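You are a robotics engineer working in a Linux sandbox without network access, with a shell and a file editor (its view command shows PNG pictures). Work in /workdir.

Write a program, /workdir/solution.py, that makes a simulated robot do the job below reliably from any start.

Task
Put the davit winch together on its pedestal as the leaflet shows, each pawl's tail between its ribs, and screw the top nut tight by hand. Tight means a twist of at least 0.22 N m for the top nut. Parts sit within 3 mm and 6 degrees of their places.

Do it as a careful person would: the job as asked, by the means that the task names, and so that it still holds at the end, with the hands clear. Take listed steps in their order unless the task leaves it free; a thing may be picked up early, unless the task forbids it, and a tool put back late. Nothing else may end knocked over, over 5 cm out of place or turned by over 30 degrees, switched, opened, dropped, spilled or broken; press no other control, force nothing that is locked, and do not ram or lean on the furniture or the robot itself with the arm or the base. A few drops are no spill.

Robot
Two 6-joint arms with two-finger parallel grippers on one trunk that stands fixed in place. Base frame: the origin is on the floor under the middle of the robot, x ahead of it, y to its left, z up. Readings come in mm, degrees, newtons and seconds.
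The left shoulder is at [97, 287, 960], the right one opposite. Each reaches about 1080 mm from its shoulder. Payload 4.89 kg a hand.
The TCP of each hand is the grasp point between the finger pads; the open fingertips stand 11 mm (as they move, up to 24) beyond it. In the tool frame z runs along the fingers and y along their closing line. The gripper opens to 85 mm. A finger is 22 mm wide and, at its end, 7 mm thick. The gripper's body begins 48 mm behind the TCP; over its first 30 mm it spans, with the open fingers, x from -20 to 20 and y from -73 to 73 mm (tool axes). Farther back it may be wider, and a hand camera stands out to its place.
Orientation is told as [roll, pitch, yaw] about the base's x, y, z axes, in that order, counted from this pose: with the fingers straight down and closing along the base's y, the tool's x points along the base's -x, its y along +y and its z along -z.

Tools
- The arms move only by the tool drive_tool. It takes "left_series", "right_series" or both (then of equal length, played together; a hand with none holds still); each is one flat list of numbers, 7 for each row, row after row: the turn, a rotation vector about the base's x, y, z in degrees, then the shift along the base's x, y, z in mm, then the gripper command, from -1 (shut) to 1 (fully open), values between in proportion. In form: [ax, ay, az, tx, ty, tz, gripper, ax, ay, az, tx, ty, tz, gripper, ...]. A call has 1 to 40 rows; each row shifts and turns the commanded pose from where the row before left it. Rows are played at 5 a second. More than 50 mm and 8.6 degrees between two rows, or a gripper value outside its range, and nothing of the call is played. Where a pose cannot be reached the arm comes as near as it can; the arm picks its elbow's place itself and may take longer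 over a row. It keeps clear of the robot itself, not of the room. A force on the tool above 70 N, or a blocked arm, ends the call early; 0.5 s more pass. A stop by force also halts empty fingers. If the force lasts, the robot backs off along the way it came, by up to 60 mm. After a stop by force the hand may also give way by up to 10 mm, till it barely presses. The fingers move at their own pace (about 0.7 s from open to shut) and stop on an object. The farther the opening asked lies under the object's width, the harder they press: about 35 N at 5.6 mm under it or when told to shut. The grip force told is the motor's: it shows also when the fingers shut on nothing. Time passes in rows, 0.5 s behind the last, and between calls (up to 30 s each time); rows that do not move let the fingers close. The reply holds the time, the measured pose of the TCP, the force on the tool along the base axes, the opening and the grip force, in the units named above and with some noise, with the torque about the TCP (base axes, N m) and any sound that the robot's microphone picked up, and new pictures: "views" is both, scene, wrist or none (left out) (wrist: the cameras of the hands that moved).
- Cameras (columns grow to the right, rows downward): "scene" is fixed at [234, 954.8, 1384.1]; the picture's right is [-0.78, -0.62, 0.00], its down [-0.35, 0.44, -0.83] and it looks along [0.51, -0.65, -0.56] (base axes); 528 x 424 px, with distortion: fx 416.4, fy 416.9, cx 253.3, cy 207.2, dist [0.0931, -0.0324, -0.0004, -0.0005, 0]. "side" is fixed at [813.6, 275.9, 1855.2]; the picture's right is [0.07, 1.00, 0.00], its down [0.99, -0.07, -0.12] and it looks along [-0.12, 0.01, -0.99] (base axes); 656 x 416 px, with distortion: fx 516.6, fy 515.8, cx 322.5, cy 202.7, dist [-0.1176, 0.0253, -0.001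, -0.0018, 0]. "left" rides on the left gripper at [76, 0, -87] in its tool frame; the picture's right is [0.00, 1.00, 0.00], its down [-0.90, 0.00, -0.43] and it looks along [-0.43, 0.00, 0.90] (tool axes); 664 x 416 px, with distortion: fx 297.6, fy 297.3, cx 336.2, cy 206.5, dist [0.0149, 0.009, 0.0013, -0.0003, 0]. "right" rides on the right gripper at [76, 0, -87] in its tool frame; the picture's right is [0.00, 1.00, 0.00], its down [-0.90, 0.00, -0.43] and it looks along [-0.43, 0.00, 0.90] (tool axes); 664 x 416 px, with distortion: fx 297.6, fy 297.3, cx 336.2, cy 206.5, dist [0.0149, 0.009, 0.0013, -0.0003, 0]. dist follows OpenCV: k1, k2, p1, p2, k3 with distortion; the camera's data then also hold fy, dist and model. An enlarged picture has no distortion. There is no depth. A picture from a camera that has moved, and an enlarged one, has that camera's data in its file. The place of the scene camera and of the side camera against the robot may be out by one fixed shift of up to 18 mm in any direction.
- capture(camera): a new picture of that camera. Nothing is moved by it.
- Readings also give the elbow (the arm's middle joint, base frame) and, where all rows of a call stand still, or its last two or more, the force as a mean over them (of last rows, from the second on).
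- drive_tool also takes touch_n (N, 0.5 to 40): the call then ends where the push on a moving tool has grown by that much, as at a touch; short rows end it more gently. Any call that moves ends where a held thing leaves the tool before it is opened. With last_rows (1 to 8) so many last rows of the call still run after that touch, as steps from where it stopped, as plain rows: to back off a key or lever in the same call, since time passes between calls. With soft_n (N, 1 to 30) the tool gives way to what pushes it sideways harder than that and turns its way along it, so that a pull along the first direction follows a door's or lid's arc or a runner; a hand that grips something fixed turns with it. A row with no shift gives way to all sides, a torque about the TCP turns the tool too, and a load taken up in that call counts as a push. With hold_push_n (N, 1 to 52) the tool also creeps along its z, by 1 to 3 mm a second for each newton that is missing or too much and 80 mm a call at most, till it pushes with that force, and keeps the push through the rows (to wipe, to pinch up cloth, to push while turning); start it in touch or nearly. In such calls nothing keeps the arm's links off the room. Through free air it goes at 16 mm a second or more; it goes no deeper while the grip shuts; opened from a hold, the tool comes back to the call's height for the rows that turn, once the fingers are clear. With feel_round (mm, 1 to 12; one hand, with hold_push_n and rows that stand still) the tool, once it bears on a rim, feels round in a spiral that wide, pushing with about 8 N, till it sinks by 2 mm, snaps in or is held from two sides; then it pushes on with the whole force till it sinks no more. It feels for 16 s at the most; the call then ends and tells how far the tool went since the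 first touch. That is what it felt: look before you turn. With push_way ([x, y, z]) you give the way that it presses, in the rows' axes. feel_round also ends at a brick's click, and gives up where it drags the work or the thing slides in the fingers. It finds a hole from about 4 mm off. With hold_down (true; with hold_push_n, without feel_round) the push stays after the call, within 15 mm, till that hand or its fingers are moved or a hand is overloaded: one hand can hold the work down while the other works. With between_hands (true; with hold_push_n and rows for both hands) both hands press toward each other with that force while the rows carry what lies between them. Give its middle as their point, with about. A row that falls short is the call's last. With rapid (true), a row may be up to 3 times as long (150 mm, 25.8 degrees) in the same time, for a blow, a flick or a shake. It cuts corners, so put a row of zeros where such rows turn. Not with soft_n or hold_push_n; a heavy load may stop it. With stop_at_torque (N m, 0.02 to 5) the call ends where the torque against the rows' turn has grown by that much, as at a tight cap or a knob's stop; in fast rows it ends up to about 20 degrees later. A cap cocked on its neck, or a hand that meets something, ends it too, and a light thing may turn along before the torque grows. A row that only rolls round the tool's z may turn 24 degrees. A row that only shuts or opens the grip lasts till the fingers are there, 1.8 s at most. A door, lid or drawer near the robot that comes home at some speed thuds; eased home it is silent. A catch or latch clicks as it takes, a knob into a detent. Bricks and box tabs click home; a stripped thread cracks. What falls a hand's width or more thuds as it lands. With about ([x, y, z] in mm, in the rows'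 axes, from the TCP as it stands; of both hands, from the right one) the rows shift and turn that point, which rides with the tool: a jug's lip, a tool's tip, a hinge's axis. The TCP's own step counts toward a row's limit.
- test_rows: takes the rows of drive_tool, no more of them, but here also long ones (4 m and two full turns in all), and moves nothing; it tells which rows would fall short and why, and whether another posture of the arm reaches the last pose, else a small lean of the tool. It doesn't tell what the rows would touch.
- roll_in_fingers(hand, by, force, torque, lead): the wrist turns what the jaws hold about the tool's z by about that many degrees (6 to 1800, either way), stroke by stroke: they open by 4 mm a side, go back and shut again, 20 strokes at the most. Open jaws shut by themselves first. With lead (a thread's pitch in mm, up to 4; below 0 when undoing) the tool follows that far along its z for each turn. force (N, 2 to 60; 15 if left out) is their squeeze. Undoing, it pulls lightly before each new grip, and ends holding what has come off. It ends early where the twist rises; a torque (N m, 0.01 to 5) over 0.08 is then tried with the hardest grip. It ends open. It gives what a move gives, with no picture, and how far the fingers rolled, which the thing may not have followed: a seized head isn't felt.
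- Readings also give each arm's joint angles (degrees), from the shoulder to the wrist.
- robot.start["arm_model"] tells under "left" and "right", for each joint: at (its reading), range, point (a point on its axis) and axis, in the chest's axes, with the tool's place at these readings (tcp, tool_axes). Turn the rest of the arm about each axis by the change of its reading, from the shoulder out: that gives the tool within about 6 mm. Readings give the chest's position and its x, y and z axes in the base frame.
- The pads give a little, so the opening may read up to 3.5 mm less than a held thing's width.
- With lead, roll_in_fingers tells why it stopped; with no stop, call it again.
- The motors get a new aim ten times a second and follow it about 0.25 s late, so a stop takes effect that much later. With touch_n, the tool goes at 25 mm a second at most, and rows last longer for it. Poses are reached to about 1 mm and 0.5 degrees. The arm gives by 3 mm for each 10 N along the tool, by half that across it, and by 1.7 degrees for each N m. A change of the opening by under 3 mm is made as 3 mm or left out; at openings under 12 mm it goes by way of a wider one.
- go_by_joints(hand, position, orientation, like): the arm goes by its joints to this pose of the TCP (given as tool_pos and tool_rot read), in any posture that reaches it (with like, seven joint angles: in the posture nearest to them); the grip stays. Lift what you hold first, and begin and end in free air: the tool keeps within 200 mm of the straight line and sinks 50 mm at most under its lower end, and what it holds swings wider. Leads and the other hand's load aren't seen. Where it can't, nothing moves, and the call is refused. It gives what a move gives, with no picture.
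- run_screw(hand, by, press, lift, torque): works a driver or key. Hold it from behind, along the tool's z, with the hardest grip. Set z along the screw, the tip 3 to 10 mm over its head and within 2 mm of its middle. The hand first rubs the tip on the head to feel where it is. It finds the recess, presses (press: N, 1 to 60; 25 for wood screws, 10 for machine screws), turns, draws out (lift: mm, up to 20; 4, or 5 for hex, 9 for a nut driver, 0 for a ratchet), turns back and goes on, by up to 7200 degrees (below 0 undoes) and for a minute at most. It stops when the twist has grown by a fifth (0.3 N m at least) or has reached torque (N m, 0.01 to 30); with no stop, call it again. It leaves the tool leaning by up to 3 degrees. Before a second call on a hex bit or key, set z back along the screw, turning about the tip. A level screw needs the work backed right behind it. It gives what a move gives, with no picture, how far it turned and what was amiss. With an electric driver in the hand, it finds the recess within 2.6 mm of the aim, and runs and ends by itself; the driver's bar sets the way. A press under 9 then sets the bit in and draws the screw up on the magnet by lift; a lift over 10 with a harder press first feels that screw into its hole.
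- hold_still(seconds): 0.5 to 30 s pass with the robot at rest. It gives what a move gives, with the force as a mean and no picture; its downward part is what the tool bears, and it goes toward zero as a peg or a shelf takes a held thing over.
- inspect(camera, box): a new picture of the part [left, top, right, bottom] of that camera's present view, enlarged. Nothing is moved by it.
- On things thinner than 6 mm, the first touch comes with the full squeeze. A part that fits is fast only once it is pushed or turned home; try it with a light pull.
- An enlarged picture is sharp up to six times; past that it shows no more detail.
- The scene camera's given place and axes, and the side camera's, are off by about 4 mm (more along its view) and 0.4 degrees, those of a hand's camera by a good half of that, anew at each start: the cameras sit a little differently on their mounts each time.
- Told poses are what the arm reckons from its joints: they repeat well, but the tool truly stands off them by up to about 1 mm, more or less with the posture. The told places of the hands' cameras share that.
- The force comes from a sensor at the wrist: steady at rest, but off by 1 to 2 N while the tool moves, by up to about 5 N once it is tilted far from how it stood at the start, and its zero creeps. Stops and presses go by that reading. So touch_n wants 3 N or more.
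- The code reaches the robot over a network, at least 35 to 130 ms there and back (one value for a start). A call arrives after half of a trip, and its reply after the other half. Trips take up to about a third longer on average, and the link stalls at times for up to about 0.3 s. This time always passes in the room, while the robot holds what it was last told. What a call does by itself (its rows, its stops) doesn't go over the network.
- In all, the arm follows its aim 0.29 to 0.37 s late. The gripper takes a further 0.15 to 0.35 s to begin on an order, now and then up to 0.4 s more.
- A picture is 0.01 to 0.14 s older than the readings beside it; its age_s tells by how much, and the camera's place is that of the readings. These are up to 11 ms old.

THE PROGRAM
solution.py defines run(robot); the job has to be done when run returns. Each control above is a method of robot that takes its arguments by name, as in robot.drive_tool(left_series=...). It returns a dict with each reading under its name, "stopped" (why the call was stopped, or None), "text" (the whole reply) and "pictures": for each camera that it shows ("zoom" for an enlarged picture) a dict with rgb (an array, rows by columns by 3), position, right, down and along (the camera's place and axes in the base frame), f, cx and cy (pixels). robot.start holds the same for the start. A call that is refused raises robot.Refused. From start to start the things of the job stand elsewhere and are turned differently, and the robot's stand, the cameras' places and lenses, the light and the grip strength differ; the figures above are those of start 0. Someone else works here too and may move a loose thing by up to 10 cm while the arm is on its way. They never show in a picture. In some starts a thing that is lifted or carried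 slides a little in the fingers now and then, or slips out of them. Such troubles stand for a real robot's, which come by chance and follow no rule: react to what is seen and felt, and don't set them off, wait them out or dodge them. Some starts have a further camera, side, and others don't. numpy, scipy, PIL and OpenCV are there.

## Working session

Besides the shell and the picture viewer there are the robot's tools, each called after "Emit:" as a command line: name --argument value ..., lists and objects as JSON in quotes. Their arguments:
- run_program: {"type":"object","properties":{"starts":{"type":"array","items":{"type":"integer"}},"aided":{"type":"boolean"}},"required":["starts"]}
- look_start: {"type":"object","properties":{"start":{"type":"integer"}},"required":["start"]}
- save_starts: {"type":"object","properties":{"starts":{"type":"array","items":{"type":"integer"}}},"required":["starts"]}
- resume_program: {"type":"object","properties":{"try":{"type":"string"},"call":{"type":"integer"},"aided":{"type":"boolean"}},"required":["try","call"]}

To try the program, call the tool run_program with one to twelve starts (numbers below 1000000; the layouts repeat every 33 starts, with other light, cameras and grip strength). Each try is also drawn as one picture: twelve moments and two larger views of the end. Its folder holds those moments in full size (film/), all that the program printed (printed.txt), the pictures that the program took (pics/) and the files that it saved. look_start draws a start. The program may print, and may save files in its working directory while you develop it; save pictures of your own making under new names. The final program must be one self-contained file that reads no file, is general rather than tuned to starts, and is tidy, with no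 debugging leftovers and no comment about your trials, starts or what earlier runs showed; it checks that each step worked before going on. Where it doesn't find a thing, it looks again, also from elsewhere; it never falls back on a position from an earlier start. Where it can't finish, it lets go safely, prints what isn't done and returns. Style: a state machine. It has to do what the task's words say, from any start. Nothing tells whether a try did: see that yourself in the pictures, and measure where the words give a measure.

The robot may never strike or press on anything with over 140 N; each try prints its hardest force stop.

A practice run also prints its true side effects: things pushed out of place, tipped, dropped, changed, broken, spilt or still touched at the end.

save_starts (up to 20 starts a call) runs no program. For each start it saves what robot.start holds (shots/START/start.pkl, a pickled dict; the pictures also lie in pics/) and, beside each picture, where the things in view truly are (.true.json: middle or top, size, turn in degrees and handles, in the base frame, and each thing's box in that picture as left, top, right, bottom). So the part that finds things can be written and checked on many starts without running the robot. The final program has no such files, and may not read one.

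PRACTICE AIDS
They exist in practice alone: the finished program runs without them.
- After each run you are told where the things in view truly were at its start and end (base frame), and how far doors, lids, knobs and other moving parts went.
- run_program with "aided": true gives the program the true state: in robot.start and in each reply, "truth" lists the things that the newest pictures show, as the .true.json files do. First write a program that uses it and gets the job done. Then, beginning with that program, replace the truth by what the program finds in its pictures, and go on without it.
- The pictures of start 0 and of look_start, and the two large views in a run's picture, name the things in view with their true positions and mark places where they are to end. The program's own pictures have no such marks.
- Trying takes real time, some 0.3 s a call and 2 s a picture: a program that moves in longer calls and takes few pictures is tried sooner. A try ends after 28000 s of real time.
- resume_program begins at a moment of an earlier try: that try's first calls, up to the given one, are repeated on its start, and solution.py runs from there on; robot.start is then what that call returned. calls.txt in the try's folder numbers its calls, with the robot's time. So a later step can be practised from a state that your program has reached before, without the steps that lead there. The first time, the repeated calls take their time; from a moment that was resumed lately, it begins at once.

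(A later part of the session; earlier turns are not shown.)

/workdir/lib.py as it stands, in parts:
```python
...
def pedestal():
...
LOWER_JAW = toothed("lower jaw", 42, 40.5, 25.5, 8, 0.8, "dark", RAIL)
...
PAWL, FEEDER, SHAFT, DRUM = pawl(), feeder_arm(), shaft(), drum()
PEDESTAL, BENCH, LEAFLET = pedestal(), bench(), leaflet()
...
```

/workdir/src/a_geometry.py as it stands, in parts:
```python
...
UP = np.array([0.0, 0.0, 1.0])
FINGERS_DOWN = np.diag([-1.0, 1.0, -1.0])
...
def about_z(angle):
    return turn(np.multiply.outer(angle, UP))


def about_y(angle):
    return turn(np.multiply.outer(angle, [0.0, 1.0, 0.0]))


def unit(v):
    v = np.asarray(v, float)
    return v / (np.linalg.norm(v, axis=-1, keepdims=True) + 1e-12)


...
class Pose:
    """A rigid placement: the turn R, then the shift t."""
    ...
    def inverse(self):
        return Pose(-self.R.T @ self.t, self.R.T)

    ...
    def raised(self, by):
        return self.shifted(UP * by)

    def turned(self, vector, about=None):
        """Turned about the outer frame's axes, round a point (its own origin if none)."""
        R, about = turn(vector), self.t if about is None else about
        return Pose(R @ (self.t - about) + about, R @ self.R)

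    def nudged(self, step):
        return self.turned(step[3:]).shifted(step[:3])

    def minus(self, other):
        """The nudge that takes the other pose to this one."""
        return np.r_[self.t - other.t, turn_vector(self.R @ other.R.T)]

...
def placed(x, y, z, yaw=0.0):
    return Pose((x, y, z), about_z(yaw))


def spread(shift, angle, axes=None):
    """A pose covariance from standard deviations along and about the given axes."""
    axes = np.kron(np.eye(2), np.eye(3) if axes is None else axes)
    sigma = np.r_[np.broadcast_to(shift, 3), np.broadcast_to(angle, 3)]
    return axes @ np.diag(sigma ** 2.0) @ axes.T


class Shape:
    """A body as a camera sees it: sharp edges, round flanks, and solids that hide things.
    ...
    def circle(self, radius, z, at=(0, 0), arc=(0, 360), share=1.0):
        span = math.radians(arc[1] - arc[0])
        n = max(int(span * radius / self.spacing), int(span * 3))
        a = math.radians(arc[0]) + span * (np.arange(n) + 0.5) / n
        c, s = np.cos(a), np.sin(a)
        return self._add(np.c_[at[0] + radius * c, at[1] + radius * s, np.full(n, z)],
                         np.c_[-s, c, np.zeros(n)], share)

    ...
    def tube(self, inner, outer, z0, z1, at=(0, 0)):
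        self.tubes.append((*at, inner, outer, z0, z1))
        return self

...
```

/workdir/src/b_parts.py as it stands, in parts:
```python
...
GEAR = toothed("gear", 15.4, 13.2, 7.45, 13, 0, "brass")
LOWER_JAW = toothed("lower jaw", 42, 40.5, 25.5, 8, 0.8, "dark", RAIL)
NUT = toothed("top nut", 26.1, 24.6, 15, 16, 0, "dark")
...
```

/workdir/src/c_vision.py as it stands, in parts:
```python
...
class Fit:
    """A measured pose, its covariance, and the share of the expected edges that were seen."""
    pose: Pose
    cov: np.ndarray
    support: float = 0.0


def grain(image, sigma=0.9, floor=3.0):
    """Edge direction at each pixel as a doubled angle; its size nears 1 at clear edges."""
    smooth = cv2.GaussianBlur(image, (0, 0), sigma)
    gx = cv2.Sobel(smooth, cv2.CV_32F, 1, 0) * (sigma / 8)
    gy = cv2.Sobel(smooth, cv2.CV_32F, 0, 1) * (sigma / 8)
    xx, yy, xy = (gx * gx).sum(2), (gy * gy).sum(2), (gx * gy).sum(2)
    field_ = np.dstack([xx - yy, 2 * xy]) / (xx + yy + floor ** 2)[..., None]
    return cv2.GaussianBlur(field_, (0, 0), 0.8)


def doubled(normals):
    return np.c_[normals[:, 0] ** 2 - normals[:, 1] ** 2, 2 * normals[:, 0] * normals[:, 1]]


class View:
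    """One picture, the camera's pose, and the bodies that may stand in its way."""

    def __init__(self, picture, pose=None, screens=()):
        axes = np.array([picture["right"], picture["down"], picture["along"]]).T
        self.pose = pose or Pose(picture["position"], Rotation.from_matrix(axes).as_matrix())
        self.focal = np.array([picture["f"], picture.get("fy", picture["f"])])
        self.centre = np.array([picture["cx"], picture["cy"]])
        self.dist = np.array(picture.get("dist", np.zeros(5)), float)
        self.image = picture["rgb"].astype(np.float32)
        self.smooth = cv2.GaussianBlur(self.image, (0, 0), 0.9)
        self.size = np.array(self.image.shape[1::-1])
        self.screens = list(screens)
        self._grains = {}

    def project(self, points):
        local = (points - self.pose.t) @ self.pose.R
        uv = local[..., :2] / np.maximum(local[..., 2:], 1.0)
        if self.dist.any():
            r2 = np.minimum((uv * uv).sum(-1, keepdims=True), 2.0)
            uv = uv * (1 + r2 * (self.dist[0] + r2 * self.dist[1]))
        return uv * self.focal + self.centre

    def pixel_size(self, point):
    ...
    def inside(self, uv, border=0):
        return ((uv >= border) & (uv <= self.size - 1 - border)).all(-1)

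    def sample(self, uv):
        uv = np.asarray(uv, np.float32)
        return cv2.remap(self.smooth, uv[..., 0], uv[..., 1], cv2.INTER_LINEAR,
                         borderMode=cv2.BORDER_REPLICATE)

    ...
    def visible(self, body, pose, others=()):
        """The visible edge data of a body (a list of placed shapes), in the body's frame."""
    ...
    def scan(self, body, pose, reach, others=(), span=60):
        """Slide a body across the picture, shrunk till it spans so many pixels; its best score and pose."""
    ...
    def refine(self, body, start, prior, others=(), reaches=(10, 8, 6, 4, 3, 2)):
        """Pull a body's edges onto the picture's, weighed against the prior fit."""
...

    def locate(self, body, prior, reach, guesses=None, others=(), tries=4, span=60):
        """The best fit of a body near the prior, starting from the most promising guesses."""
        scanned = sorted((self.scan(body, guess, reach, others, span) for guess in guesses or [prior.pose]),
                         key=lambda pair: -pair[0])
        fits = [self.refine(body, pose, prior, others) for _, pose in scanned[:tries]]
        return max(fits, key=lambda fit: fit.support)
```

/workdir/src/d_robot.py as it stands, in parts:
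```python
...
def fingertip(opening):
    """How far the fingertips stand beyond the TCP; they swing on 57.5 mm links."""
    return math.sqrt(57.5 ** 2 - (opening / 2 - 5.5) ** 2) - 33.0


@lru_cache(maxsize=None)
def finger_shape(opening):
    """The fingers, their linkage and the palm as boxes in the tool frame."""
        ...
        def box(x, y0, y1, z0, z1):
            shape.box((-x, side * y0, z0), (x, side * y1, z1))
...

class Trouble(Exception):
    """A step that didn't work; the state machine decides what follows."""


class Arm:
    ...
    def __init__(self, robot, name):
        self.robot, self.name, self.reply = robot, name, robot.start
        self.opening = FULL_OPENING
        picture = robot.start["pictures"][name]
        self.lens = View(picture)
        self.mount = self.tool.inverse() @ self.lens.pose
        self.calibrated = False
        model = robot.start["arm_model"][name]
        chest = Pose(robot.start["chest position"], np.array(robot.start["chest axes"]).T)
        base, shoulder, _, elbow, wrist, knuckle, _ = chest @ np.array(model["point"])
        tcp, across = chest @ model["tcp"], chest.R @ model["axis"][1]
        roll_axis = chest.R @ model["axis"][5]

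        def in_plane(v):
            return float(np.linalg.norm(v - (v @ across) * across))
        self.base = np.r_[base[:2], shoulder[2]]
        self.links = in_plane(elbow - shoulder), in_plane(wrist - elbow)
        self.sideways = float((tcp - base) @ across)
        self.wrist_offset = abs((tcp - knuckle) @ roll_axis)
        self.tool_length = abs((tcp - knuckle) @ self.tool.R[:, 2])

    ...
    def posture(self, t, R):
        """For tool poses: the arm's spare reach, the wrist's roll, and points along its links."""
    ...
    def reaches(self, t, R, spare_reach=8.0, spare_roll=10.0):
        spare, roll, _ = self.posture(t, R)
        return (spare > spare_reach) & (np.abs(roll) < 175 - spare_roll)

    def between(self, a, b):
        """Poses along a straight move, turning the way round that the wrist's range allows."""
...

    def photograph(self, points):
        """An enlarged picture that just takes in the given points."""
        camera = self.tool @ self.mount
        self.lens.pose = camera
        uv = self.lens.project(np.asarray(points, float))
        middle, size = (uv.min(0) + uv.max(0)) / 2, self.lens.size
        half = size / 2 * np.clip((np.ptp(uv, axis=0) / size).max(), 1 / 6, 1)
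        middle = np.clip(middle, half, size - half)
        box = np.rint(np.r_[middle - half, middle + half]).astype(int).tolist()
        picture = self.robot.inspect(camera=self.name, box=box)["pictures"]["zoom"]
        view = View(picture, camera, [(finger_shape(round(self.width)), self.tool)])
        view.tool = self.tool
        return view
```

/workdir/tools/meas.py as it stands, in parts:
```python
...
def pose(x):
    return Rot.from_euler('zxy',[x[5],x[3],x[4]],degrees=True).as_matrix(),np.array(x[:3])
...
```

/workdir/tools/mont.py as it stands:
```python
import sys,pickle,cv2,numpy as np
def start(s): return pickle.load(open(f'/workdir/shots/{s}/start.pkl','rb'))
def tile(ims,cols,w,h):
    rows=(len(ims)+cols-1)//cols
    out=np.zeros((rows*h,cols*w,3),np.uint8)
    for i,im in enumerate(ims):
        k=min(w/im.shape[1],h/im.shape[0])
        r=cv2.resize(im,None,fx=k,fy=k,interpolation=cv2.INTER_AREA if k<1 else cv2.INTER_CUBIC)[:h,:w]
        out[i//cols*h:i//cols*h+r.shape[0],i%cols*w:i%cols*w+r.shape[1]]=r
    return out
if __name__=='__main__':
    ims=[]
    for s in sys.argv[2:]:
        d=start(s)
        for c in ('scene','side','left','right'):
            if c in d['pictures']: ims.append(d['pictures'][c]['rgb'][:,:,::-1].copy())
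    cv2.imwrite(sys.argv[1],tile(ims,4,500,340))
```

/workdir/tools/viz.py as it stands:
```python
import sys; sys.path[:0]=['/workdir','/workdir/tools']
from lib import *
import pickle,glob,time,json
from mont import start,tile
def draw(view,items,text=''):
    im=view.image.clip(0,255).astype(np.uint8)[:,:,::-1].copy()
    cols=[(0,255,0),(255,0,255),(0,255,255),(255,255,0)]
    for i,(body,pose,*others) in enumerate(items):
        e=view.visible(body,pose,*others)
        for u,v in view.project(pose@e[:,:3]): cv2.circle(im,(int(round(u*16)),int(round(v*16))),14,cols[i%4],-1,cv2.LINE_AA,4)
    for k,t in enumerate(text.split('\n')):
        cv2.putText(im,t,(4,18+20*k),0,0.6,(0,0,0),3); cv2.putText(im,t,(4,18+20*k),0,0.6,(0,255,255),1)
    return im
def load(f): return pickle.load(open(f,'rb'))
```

View /workdir/v/t2.png

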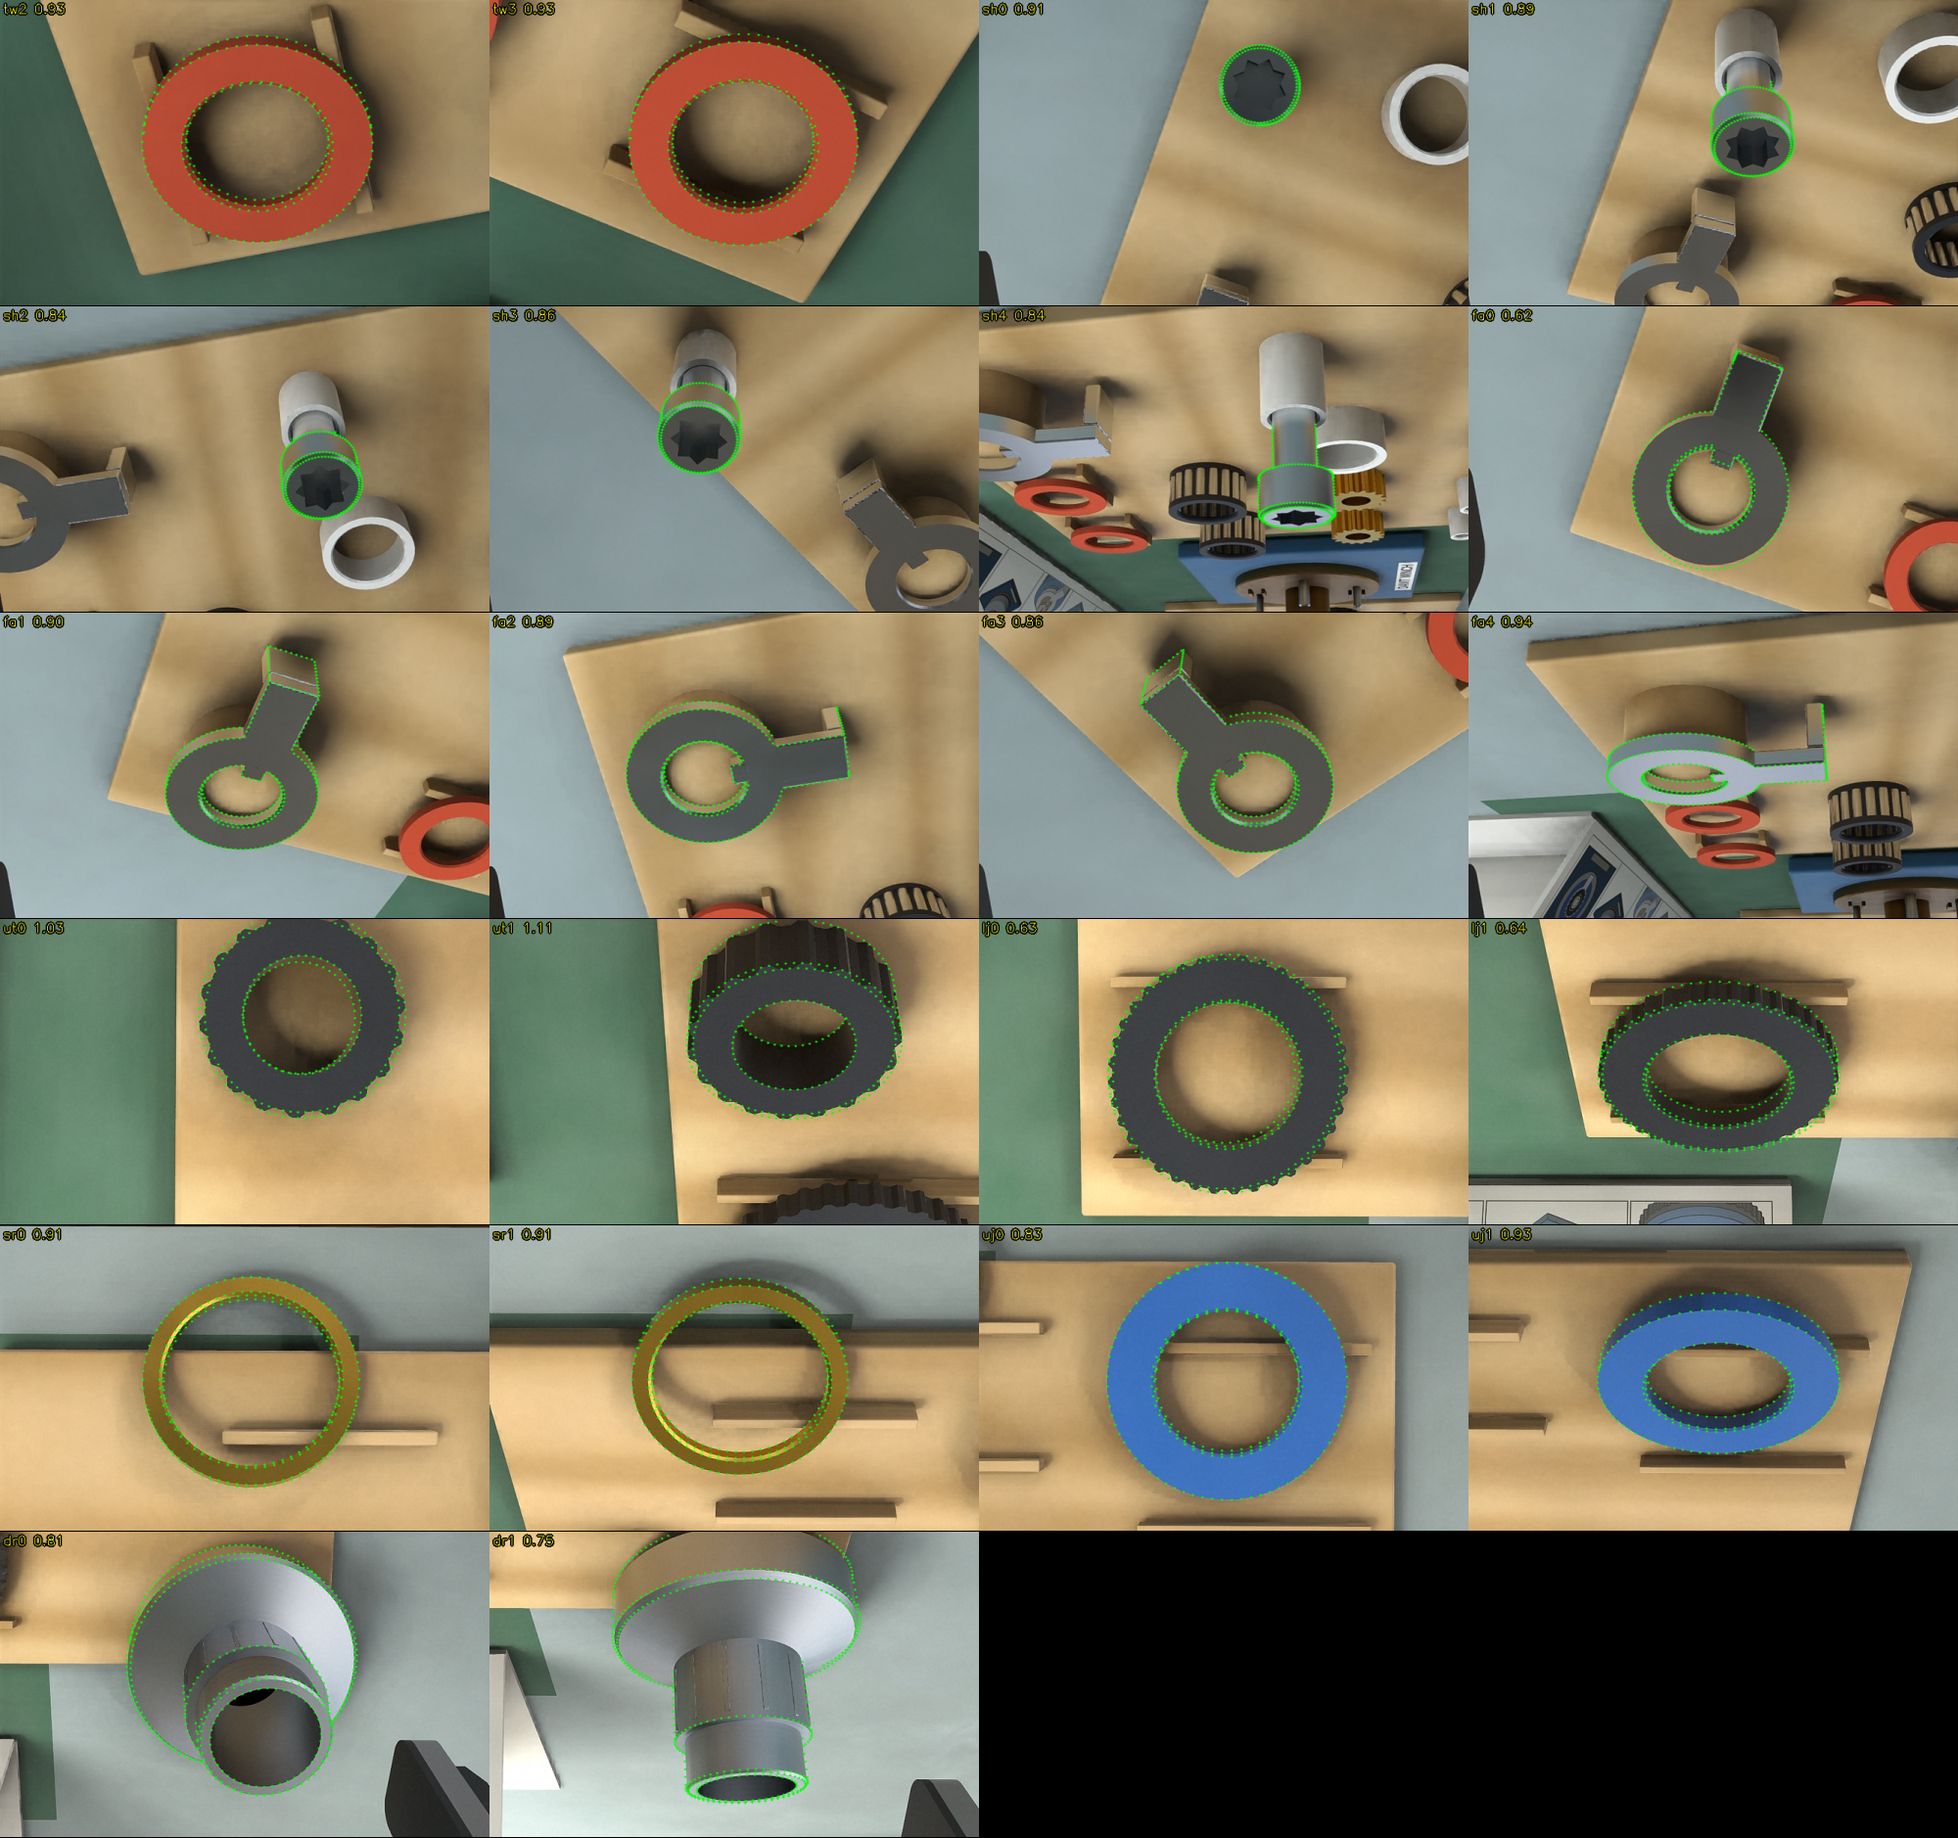

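```bash
cd /workdir/tools; cat > t3.py <<'E'
from viz import *
d6='/workdir/runs/006_start1/'
def big(v,body,pose,k=2):
    im=cv2.resize(np.clip((v.image/255)**0.6*255,0,255).astype(np.uint8)[:,:,::-1],None,fx=k,fy=k,interpolation=cv2.INTER_CUBIC)
    e=v.visible(body,pose)
    for u,w in (v.project(pose@e[:,:3])+.5)*k-.5: cv2.circle(im,(int(round(u*16)),int(round(w*16))),16,(0,255,0),-1,cv2.LINE_AA,4)
    return im
ims=[]
for n,k,p,sp in (('lj0',LOWER_JAW,placed(856,330,742.5),.2),('lj1',LOWER_JAW,placed(853,330,742.5),.2),('dr0',DRUM,placed(914,490,808),10),('dr1',DRUM,placed(908.5,490,808),10)):
    v=View(load(d6+n+'.pkl'))
    g=[p]+([p.turned(about_z(a)@(8,0,0)) for a in range(0,360,30)] if sp>1 else [])
    fit=v.locate(k.body,Fit(p,spread(8,sp)),5,g); print(fit.pose.t,fit.support)
    ims.append(big(v,k.body,fit.pose)[:,200:1200])
cv2.imwrite('/workdir/v/t.png',tile(ims,2,1000,832))
E
python3 t3.py
```

```text
[856.19376615 330.64202608 744.70126761] 0.7289177426215716
[853.39479555 330.78586538 743.20021757] 0.6525672896497953
[914.13654894 490.32480415 808.04280621] 0.7360789968583977
[908.43579632 489.80600817 807.88991451] 0.7442146936205764
```

View /workdir/v/t.png

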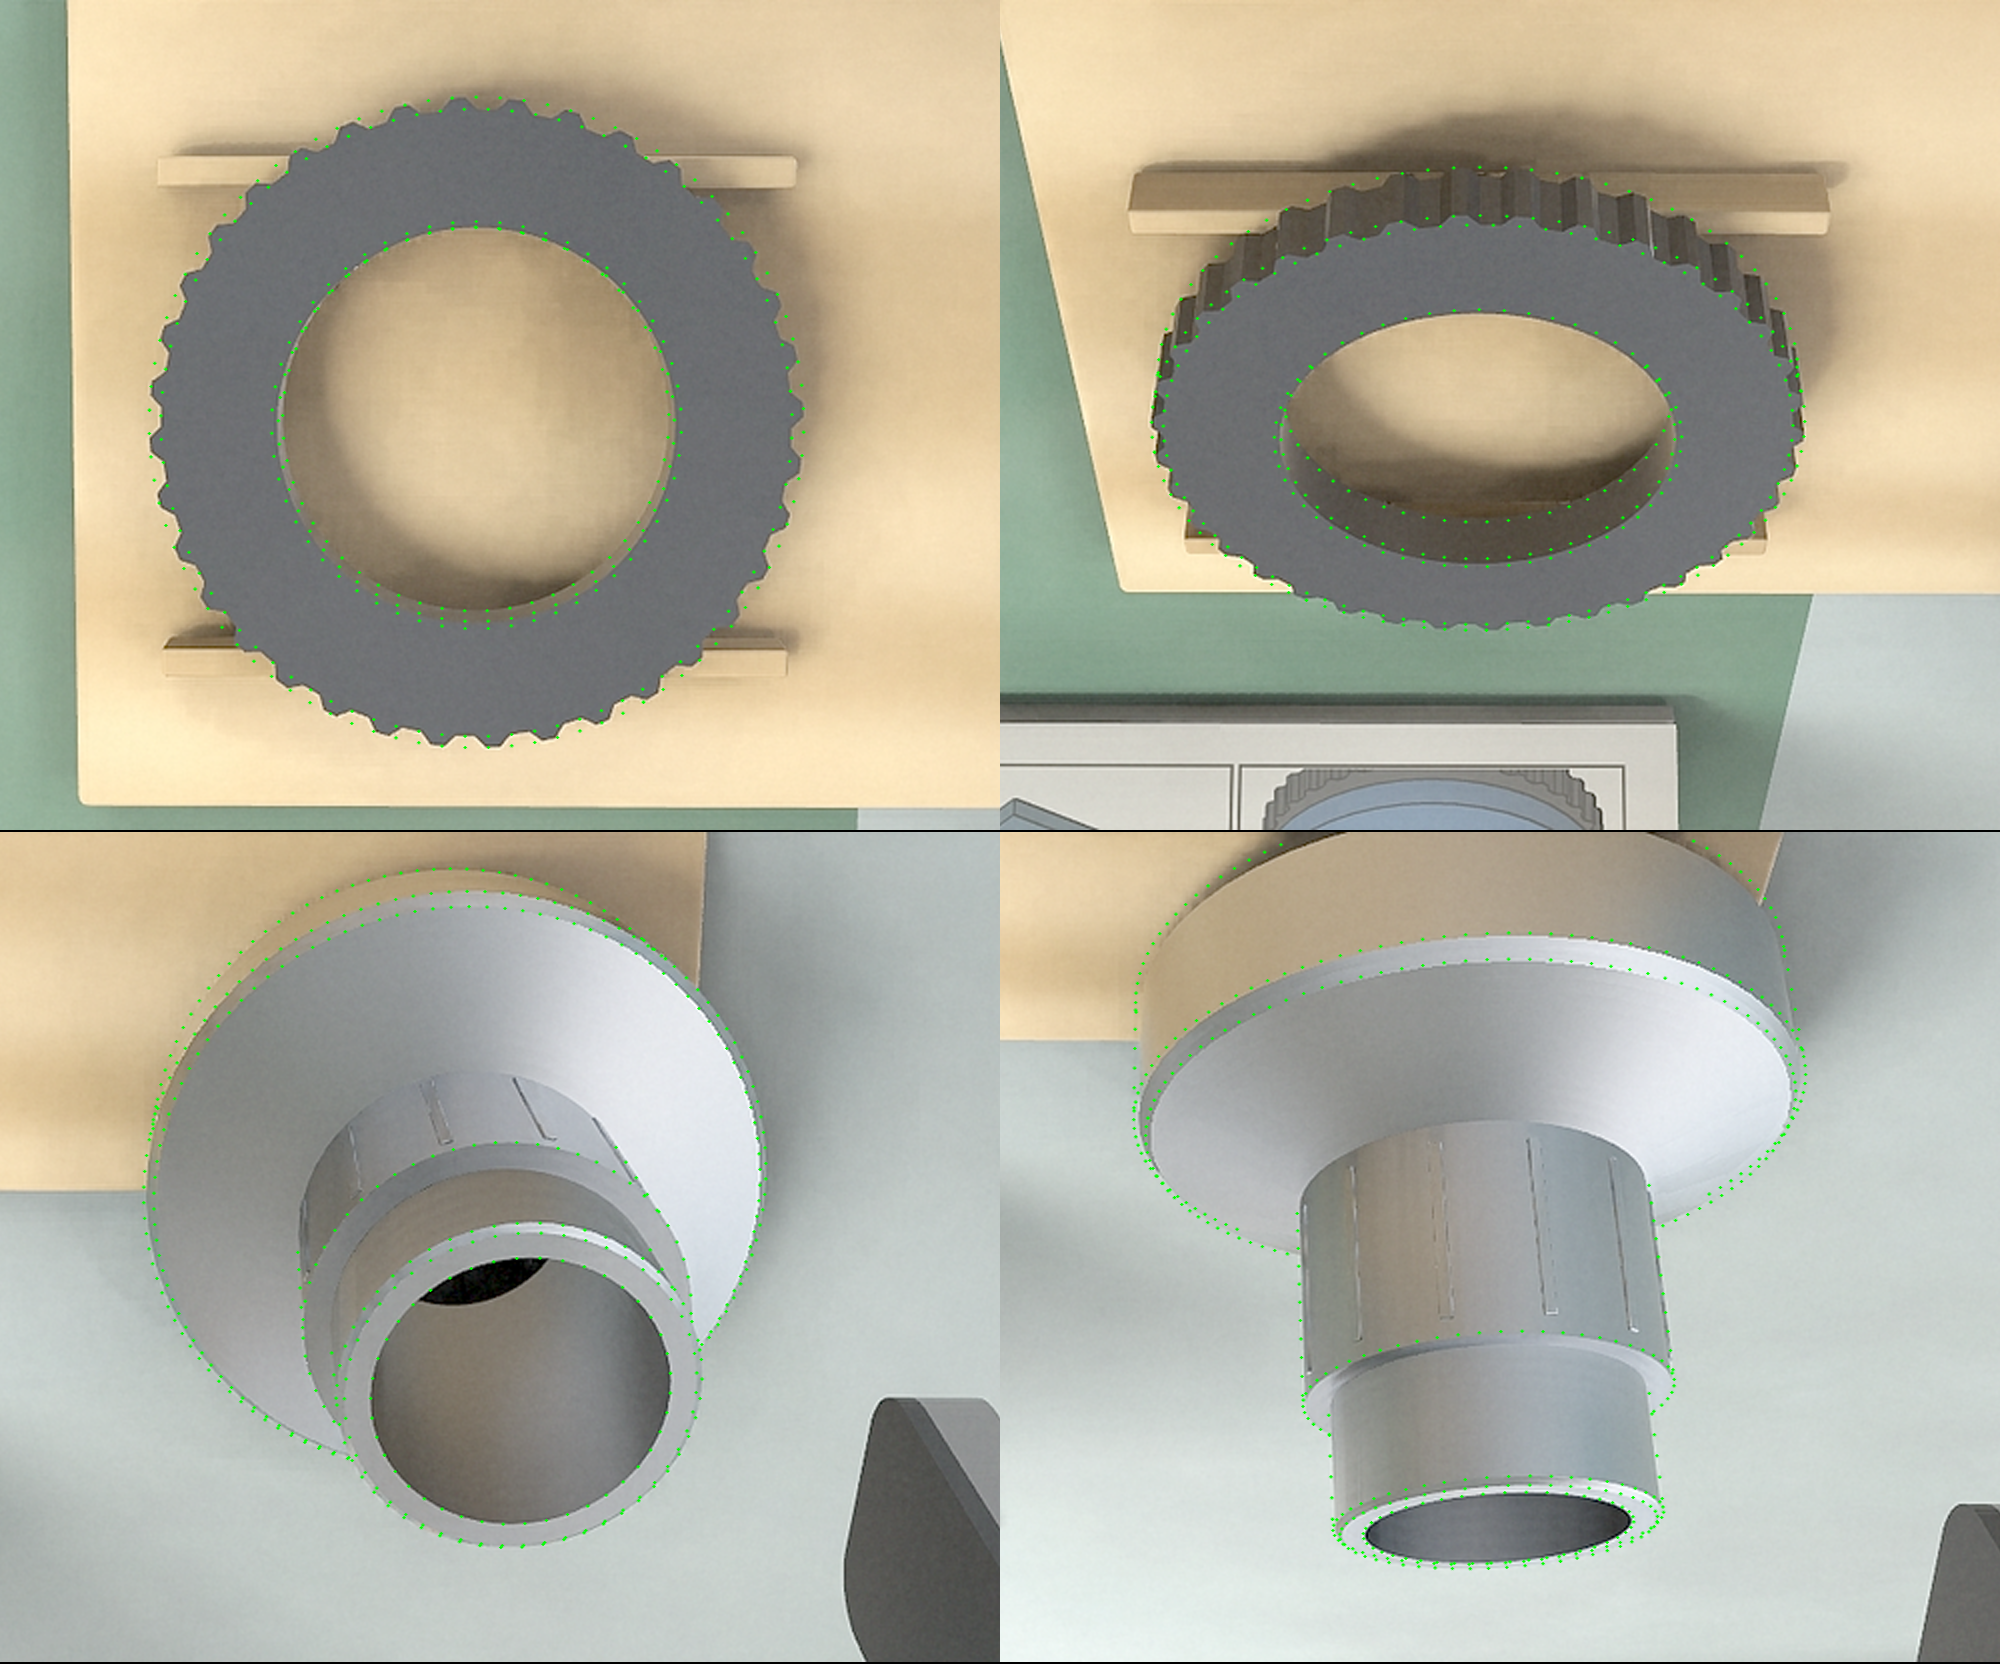

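```bash
cd /workdir; sed -i 's/toothed("lower jaw", 42, 40.5, 25.5, 8, 0.8/toothed("lower jaw", 42, 40.5, 25.5, 8, 0/' src/b_parts.py
cat > tools/t4.py <<'E'
from viz import *
def chroma(rgb):
    log=np.log(np.asarray(rgb,np.float32)+8)
    return np.stack([log[...,0]-log[...,2], log[...,1]-(log[...,0]+log[...,2])/2],-1)
rows={'blue':[],'bronze':[],'wood':[],'mat':[]}
for s in range(33):
    d=start(s); T=json.load(open(f'/workdir/shots/{s}/pics/000_scene.true.json'))['things']
    p=[t for t in T if 'pedestal' in t['name']][0]; P=placed(*p['centre'][:2],725,p['yaw']+90)
    for c,pic in d['pictures'].items():
        v=View(pic); rim=about_z(np.arange(0,360,10))[:,:,0]
        for n,pts in (('blue',rim*70+(0,0,13)),('bronze',rim*42+(0,0,21)),('wood',rim*60+(0,-250,9)),('mat',rim*10+(130,0,0))):
            uv=v.project(P@pts)
            if v.inside(uv).all(): rows[n].append(np.median(chroma(v.sample(uv[None])[0]),0))
for n,r in rows.items(): print(n,len(r),np.round(np.percentile(r,[5,15,50,85,95],axis=0).T,2))
E
cd tools; python3 t4.py
```

```text
blue 131 [[-0.68 -0.62 -0.53 -0.3  -0.05]
 [ 0.02  0.04  0.06  0.08  0.09]]
bronze 131 [[0.32 0.81 0.97 1.07 1.13]
 [0.03 0.12 0.16 0.19 0.2 ]]
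wood 121 [[0.41 0.5  0.57 0.63 0.66]
 [0.06 0.07 0.09 0.11 0.11]]
mat 132 [[-0.15 -0.09 -0.03  0.02  0.09]
 [ 0.01  0.05  0.23  0.25  0.26]]
```

```bash
cd /workdir; python3 - <<'E'
p='/workdir/src/c_vision.py'; s=open(p).read()
s=s.replace('''    support: float = 0.0

''','''    support: float = 0.0

    def loosened(self, shift, angle, axes=None):
        return Fit(self.pose, self.cov + spread(shift, angle, axes), self.support)

    def seen_from(self, frame):
        """The same fit, told in another frame."""
        both = np.kron(np.eye(2), frame.R)
        return Fit(frame.inverse() @ self.pose, both.T @ self.cov @ both, self.support)

    def disagreement(self, other):
        """How many standard deviations lie between two fits."""
        gap = other.pose.minus(self.pose)
        return math.sqrt(gap @ np.linalg.solve(self.cov + other.cov, gap))

    def fused(self, other):
        gain = self.cov @ np.linalg.inv(self.cov + other.cov)
        return Fit(self.pose.nudged(gain @ other.pose.minus(self.pose)), self.cov - gain @ self.cov, other.support)


def tilted(pose, height, most, step=8.0):
    """A pose tipped every way, by up to an angle, about a point on its axis."""
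    angles = [(0.0, 0.0)] + [(angle, way) for angle in np.arange(step, most + 1, step)
                             for way in np.linspace(0, 360, int(2 * math.pi * angle / step), endpoint=False)]
    return [pose.turned(pose.R @ about_z(way) @ (angle, 0, 0), pose @ (0, 0, height)) for angle, way in angles]


def tint(rgb):
    """Colour as logarithms: red over blue, green over the two others, and brightness."""
    red, green, blue = np.moveaxis(np.log(np.asarray(rgb, np.float32) + 8), -1, 0)
    return np.stack([red - blue, green - (red + blue) / 2, (red + green + blue) / 3], -1)


def annulus(inner, outer):
    """A kernel that averages over a ring, with radii in cells."""
    n = math.ceil(outer)
    radius = np.hypot(*np.mgrid[-n:n + 1, -n:n + 1])
    kernel = np.clip(outer + 0.5 - radius, 0, 1) * np.clip(radius - inner + 0.5, 0, 1)
    return (kernel / kernel.sum()).astype(np.float32)


def peaks(score, gap, count, least):
    """Indices of the highest values of a map, some cells apart."""
    score, found = score.copy(), []
    while len(found) < count and score.max() > least:
        at = np.unravel_index(score.argmax(), score.shape)
        found.append(at)
        score[..., max(at[-2] - gap, 0):at[-2] + gap + 1, max(at[-1] - gap, 0):at[-1] + gap + 1] = least
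    return found


def pedestal_guesses(views):
    """Points under a bronze disc on a blue plate, on which the views agree best."""
    cell = 8.0
    grid = np.stack(np.meshgrid(np.arange(540, 1000, 15.0), np.arange(150, 1250, cell),
                                np.arange(-1000, 1000, cell), indexing="ij"), -1)[..., [1, 2, 0]]
    score = np.zeros(grid.shape[:3])
    for view, level in itertools.product(views, range(len(grid))):
        uv = view.project(grid[level] + 16 * UP)
        warmth = tint(view.sample(uv))[..., 0] * view.inside(uv)
        bronze = cv2.filter2D(np.clip((warmth - 0.6) / 0.25, 0, 1), -1, annulus(0, 50 / cell))
        blue = cv2.filter2D(np.clip((-warmth - 0.2) / 0.2, 0, 1), -1, annulus(62 / cell, 80 / cell))
        score[level] += np.sqrt(np.maximum(bronze * blue, 0))
    return [grid[at] for at in peaks(score, 10, 3, 0.2)]

''',1)
s=s.replace('''    def locate(self''','''    def locate(self''')
old=s[s.index('    def locate(self'):]
new='''    def locate(self, body, prior, reach, guesses=(), others=(), tries=4, span=60):
        """The best fit of a body within reach of the prior pose, or of other guesses at it."""
        scans = [self.scan(body, guess, reach, others, span) for guess in [prior.pose, *guesses]]
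        starts = [scans[0][1]]
        for _, pose in sorted(scans[1:], key=lambda scan: -scan[0]):
            if len(starts) <= tries and all(np.linalg.norm(pose.minus(s) * (1, 1, 1, .6, .6, .6)) > 6
                                            for s in starts[1:]):
                starts.append(pose)
        fit = max((self.refine(body, start, prior, others) for start in starts), key=lambda fit: fit.support)
        return self.refine(body, fit.pose, prior, others, (4, 3, 2))

    def doubted(self, fit, size):
        """A fit with the doubt added that lies in the camera's pose and in a body's apparent size."""
        sight = fit.pose.t - self.pose.t
        along = np.r_[sight * 0.05 / size, 0, 0, 0]
        return Fit(fit.pose, fit.cov + np.outer(along, along), fit.support).loosened(0.25, 0.4)


'''
s=s.replace(old,new); open(p,'w').write(s)

p='/workdir/src/d_robot.py'; s=open(p).read()
old=s[s.index('@lru_cache(maxsize=None)\ndef hand_points'):s.index('class Trouble')]
new='''def cladding(boxes, gap):
    """Points all over the faces of some boxes."""
    points = []
    for low, high in boxes:
        grid = np.stack(np.meshgrid(*(np.linspace(a, b, int((b - a) / gap) + 2)
                                      for a, b in zip(low, high))), -1).reshape(-1, 3)
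        points.append(grid[((grid == low) | (grid == high)).any(1)])
    return np.vstack(points).astype(np.float32)


@lru_cache(maxsize=None)
def hand_points(opening):
    """Points on the pads, and points on the rest of the hand with its camera, in the tool frame."""
    boxes = finger_shape(opening).boxes + (
        Shape().box((-38, -38, -200), (38, 38, -100)).box((-56, -16, -122), (-30, 16, -82))
        .box((63, -13, -116), (97, 13, -81)).box((38, -6, -128), (70, 6, -100))).boxes
    front = fingertip(opening) - 10
    return (cladding([box for box in boxes if box[1][2] > front], 5.5),
            cladding([box for box in boxes if box[1][2] <= front], 14.0))


def hand_turn(yaw, lean):
    """The tool's axes for a lean about its closing line; a positive one puts the camera on top."""
    return about_z(yaw) @ about_y(lean) @ FINGERS_DOWN


def turn_between(a, b):
    """The angle between orientations, for any number of them at once."""
    return np.degrees(np.arccos(np.clip(((a * b).sum((-1, -2)) - 1) / 2, -1, 1)))


'''
s=s.replace(old,new)
s=s.replace('''        self.calibrated = False
''','''        self.side = 1 if name == "left" else -1
''')
s=s.replace('''    def photograph(self, points):
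        """An enlarged picture that just takes in the given points."""''','''    def photograph(self, points, screens=()):
        """An enlarged picture that just takes in the given points."""''')
s=s.replace('''[(finger_shape(round(self.width)), self.tool)])''','''[(finger_shape(round(self.width)), self.tool), *screens])''')
open(p,'w').write(s)
E
cat > src/e_site.py <<'E'
# --------------------------------------------------------------------- what is known of the bench


@dataclass(eq=False)
class Part:
    kind: Kind
    fit: Fit

    @property
    def placed_shape(self):
        return self.kind.shape, self.fit.pose


class Relief:
    """The heights of the things on the bench, each widened by a margin, on a 1 mm grid."""

    SIZE = 1600

    def __init__(self, middle, bodies):
        self.corner, self.floor = middle[:2] - self.SIZE / 2, middle[2]
        self.solids = sorted((pose @ corners for shape, pose in bodies for corners in shape.corners()),
                             key=lambda corners: corners[:, 2].max())
        self._maps = {}

    def heights(self, margin):
        if margin not in self._maps:
            self._maps[margin] = np.full((self.SIZE, self.SIZE), self.floor, np.float32)
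            rim = margin * about_z(np.arange(0, 360, 22.5))[:, :2, 0]
            for corners in self.solids:
                grown = (corners[:, None, :2] + rim - self.corner).reshape(-1, 2)
                hull = cv2.convexHull(np.rint(grown * 16).astype(np.int32))
                cv2.fillConvexPoly(self._maps[margin], hull, float(corners[:, 2].max()), cv2.LINE_8, 4)
        return self._maps[margin]

    def over(self, points, margin):
        """How high points stand over whatever lies within the margin of them."""
        cells = np.clip((points[..., :2] + (0.5 - self.corner).astype(np.float32)).astype(np.int32), 0, self.SIZE - 1)
        return points[..., 2] - self.heights(margin)[cells[..., 1], cells[..., 0]]

    def room(self, t, R, points, margin):
        """The least height of points in the tool frame over the bench, for some tool poses."""
        world = points.astype(np.float32) @ np.swapaxes(R, -1, -2).astype(np.float32)
        return self.over(world + t[..., None, :].astype(np.float32), margin).min(-1)

    def arm_room(self, arm, t, R):
        return self.over(arm.posture(t, R)[2], 70).min(-1) - 65


class Site:
    """The pedestal, the parts that sit on it, and those that still lie about."""

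    def __init__(self, pedestal):
        self.pedestal, self.bench = pedestal, pedestal
        self.seated, self.loose = [], []
        self.surveyed = False

    @property
    def assembly(self):
        return [(PEDESTAL, Pose())] + [(kind.shape, where) for kind, where in self.seated]

    def bodies(self, but=None):
        """All that stands on the bench, as placed shapes."""
        return ([(shape, self.pedestal @ where) for shape, where in self.assembly]
                + [(BENCH, self.bench), (LEAFLET, self.bench)]
                + [part.placed_shape for part in self.loose if part is not but])

    def relief(self, but=None):
        unknown = [] if self.surveyed else [(Shape().tube(0, 900, 0, 110), self.pedestal)]
        return Relief(self.pedestal.t, self.bodies(but) + unknown)


E
cat > src/f_plan.py <<'E'
# ------------------------------------------------------------------------------ planning

TRAVEL_ROOM = 22


def route(arm, goal, relief, load=None):
    """Way-points that go up, across and down to the goal, no higher than the bench needs."""
    points = np.vstack([*hand_points(round(arm.width)), np.zeros((0, 3)) if load is None else load])
    start, lift = arm.tool, 0.0
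    for _ in range(6):
        way = [start.raised(lift), *arm.between(start.raised(lift), goal.raised(lift))]
        for k, pose in enumerate(way):
            inward = unit((arm.base - pose.t) * (1, 1, 0))
            pulls = [pose.t + inward * pull for pull in range(0, 300, 5)]
            reached = arm.reaches(np.array(pulls), np.tile(pose.R, (len(pulls), 1, 1)), 4, -np.inf)
            way[k] = Pose(pulls[reached.argmax()], pose.R)
        t, R = np.array([pose.t for pose in way]), np.array([pose.R for pose in way])
        lack = TRAVEL_ROOM - min(relief.room(t, R, points, TRAVEL_ROOM).min(), relief.arm_room(arm, t, R).min())
        if lack < 1:
            break
        level = min(start.t[2], goal.t[2]) + lift + lack
        start, goal_ = start, goal
        lift += lack
    return way


E
echo
```

```text
(no output)
```

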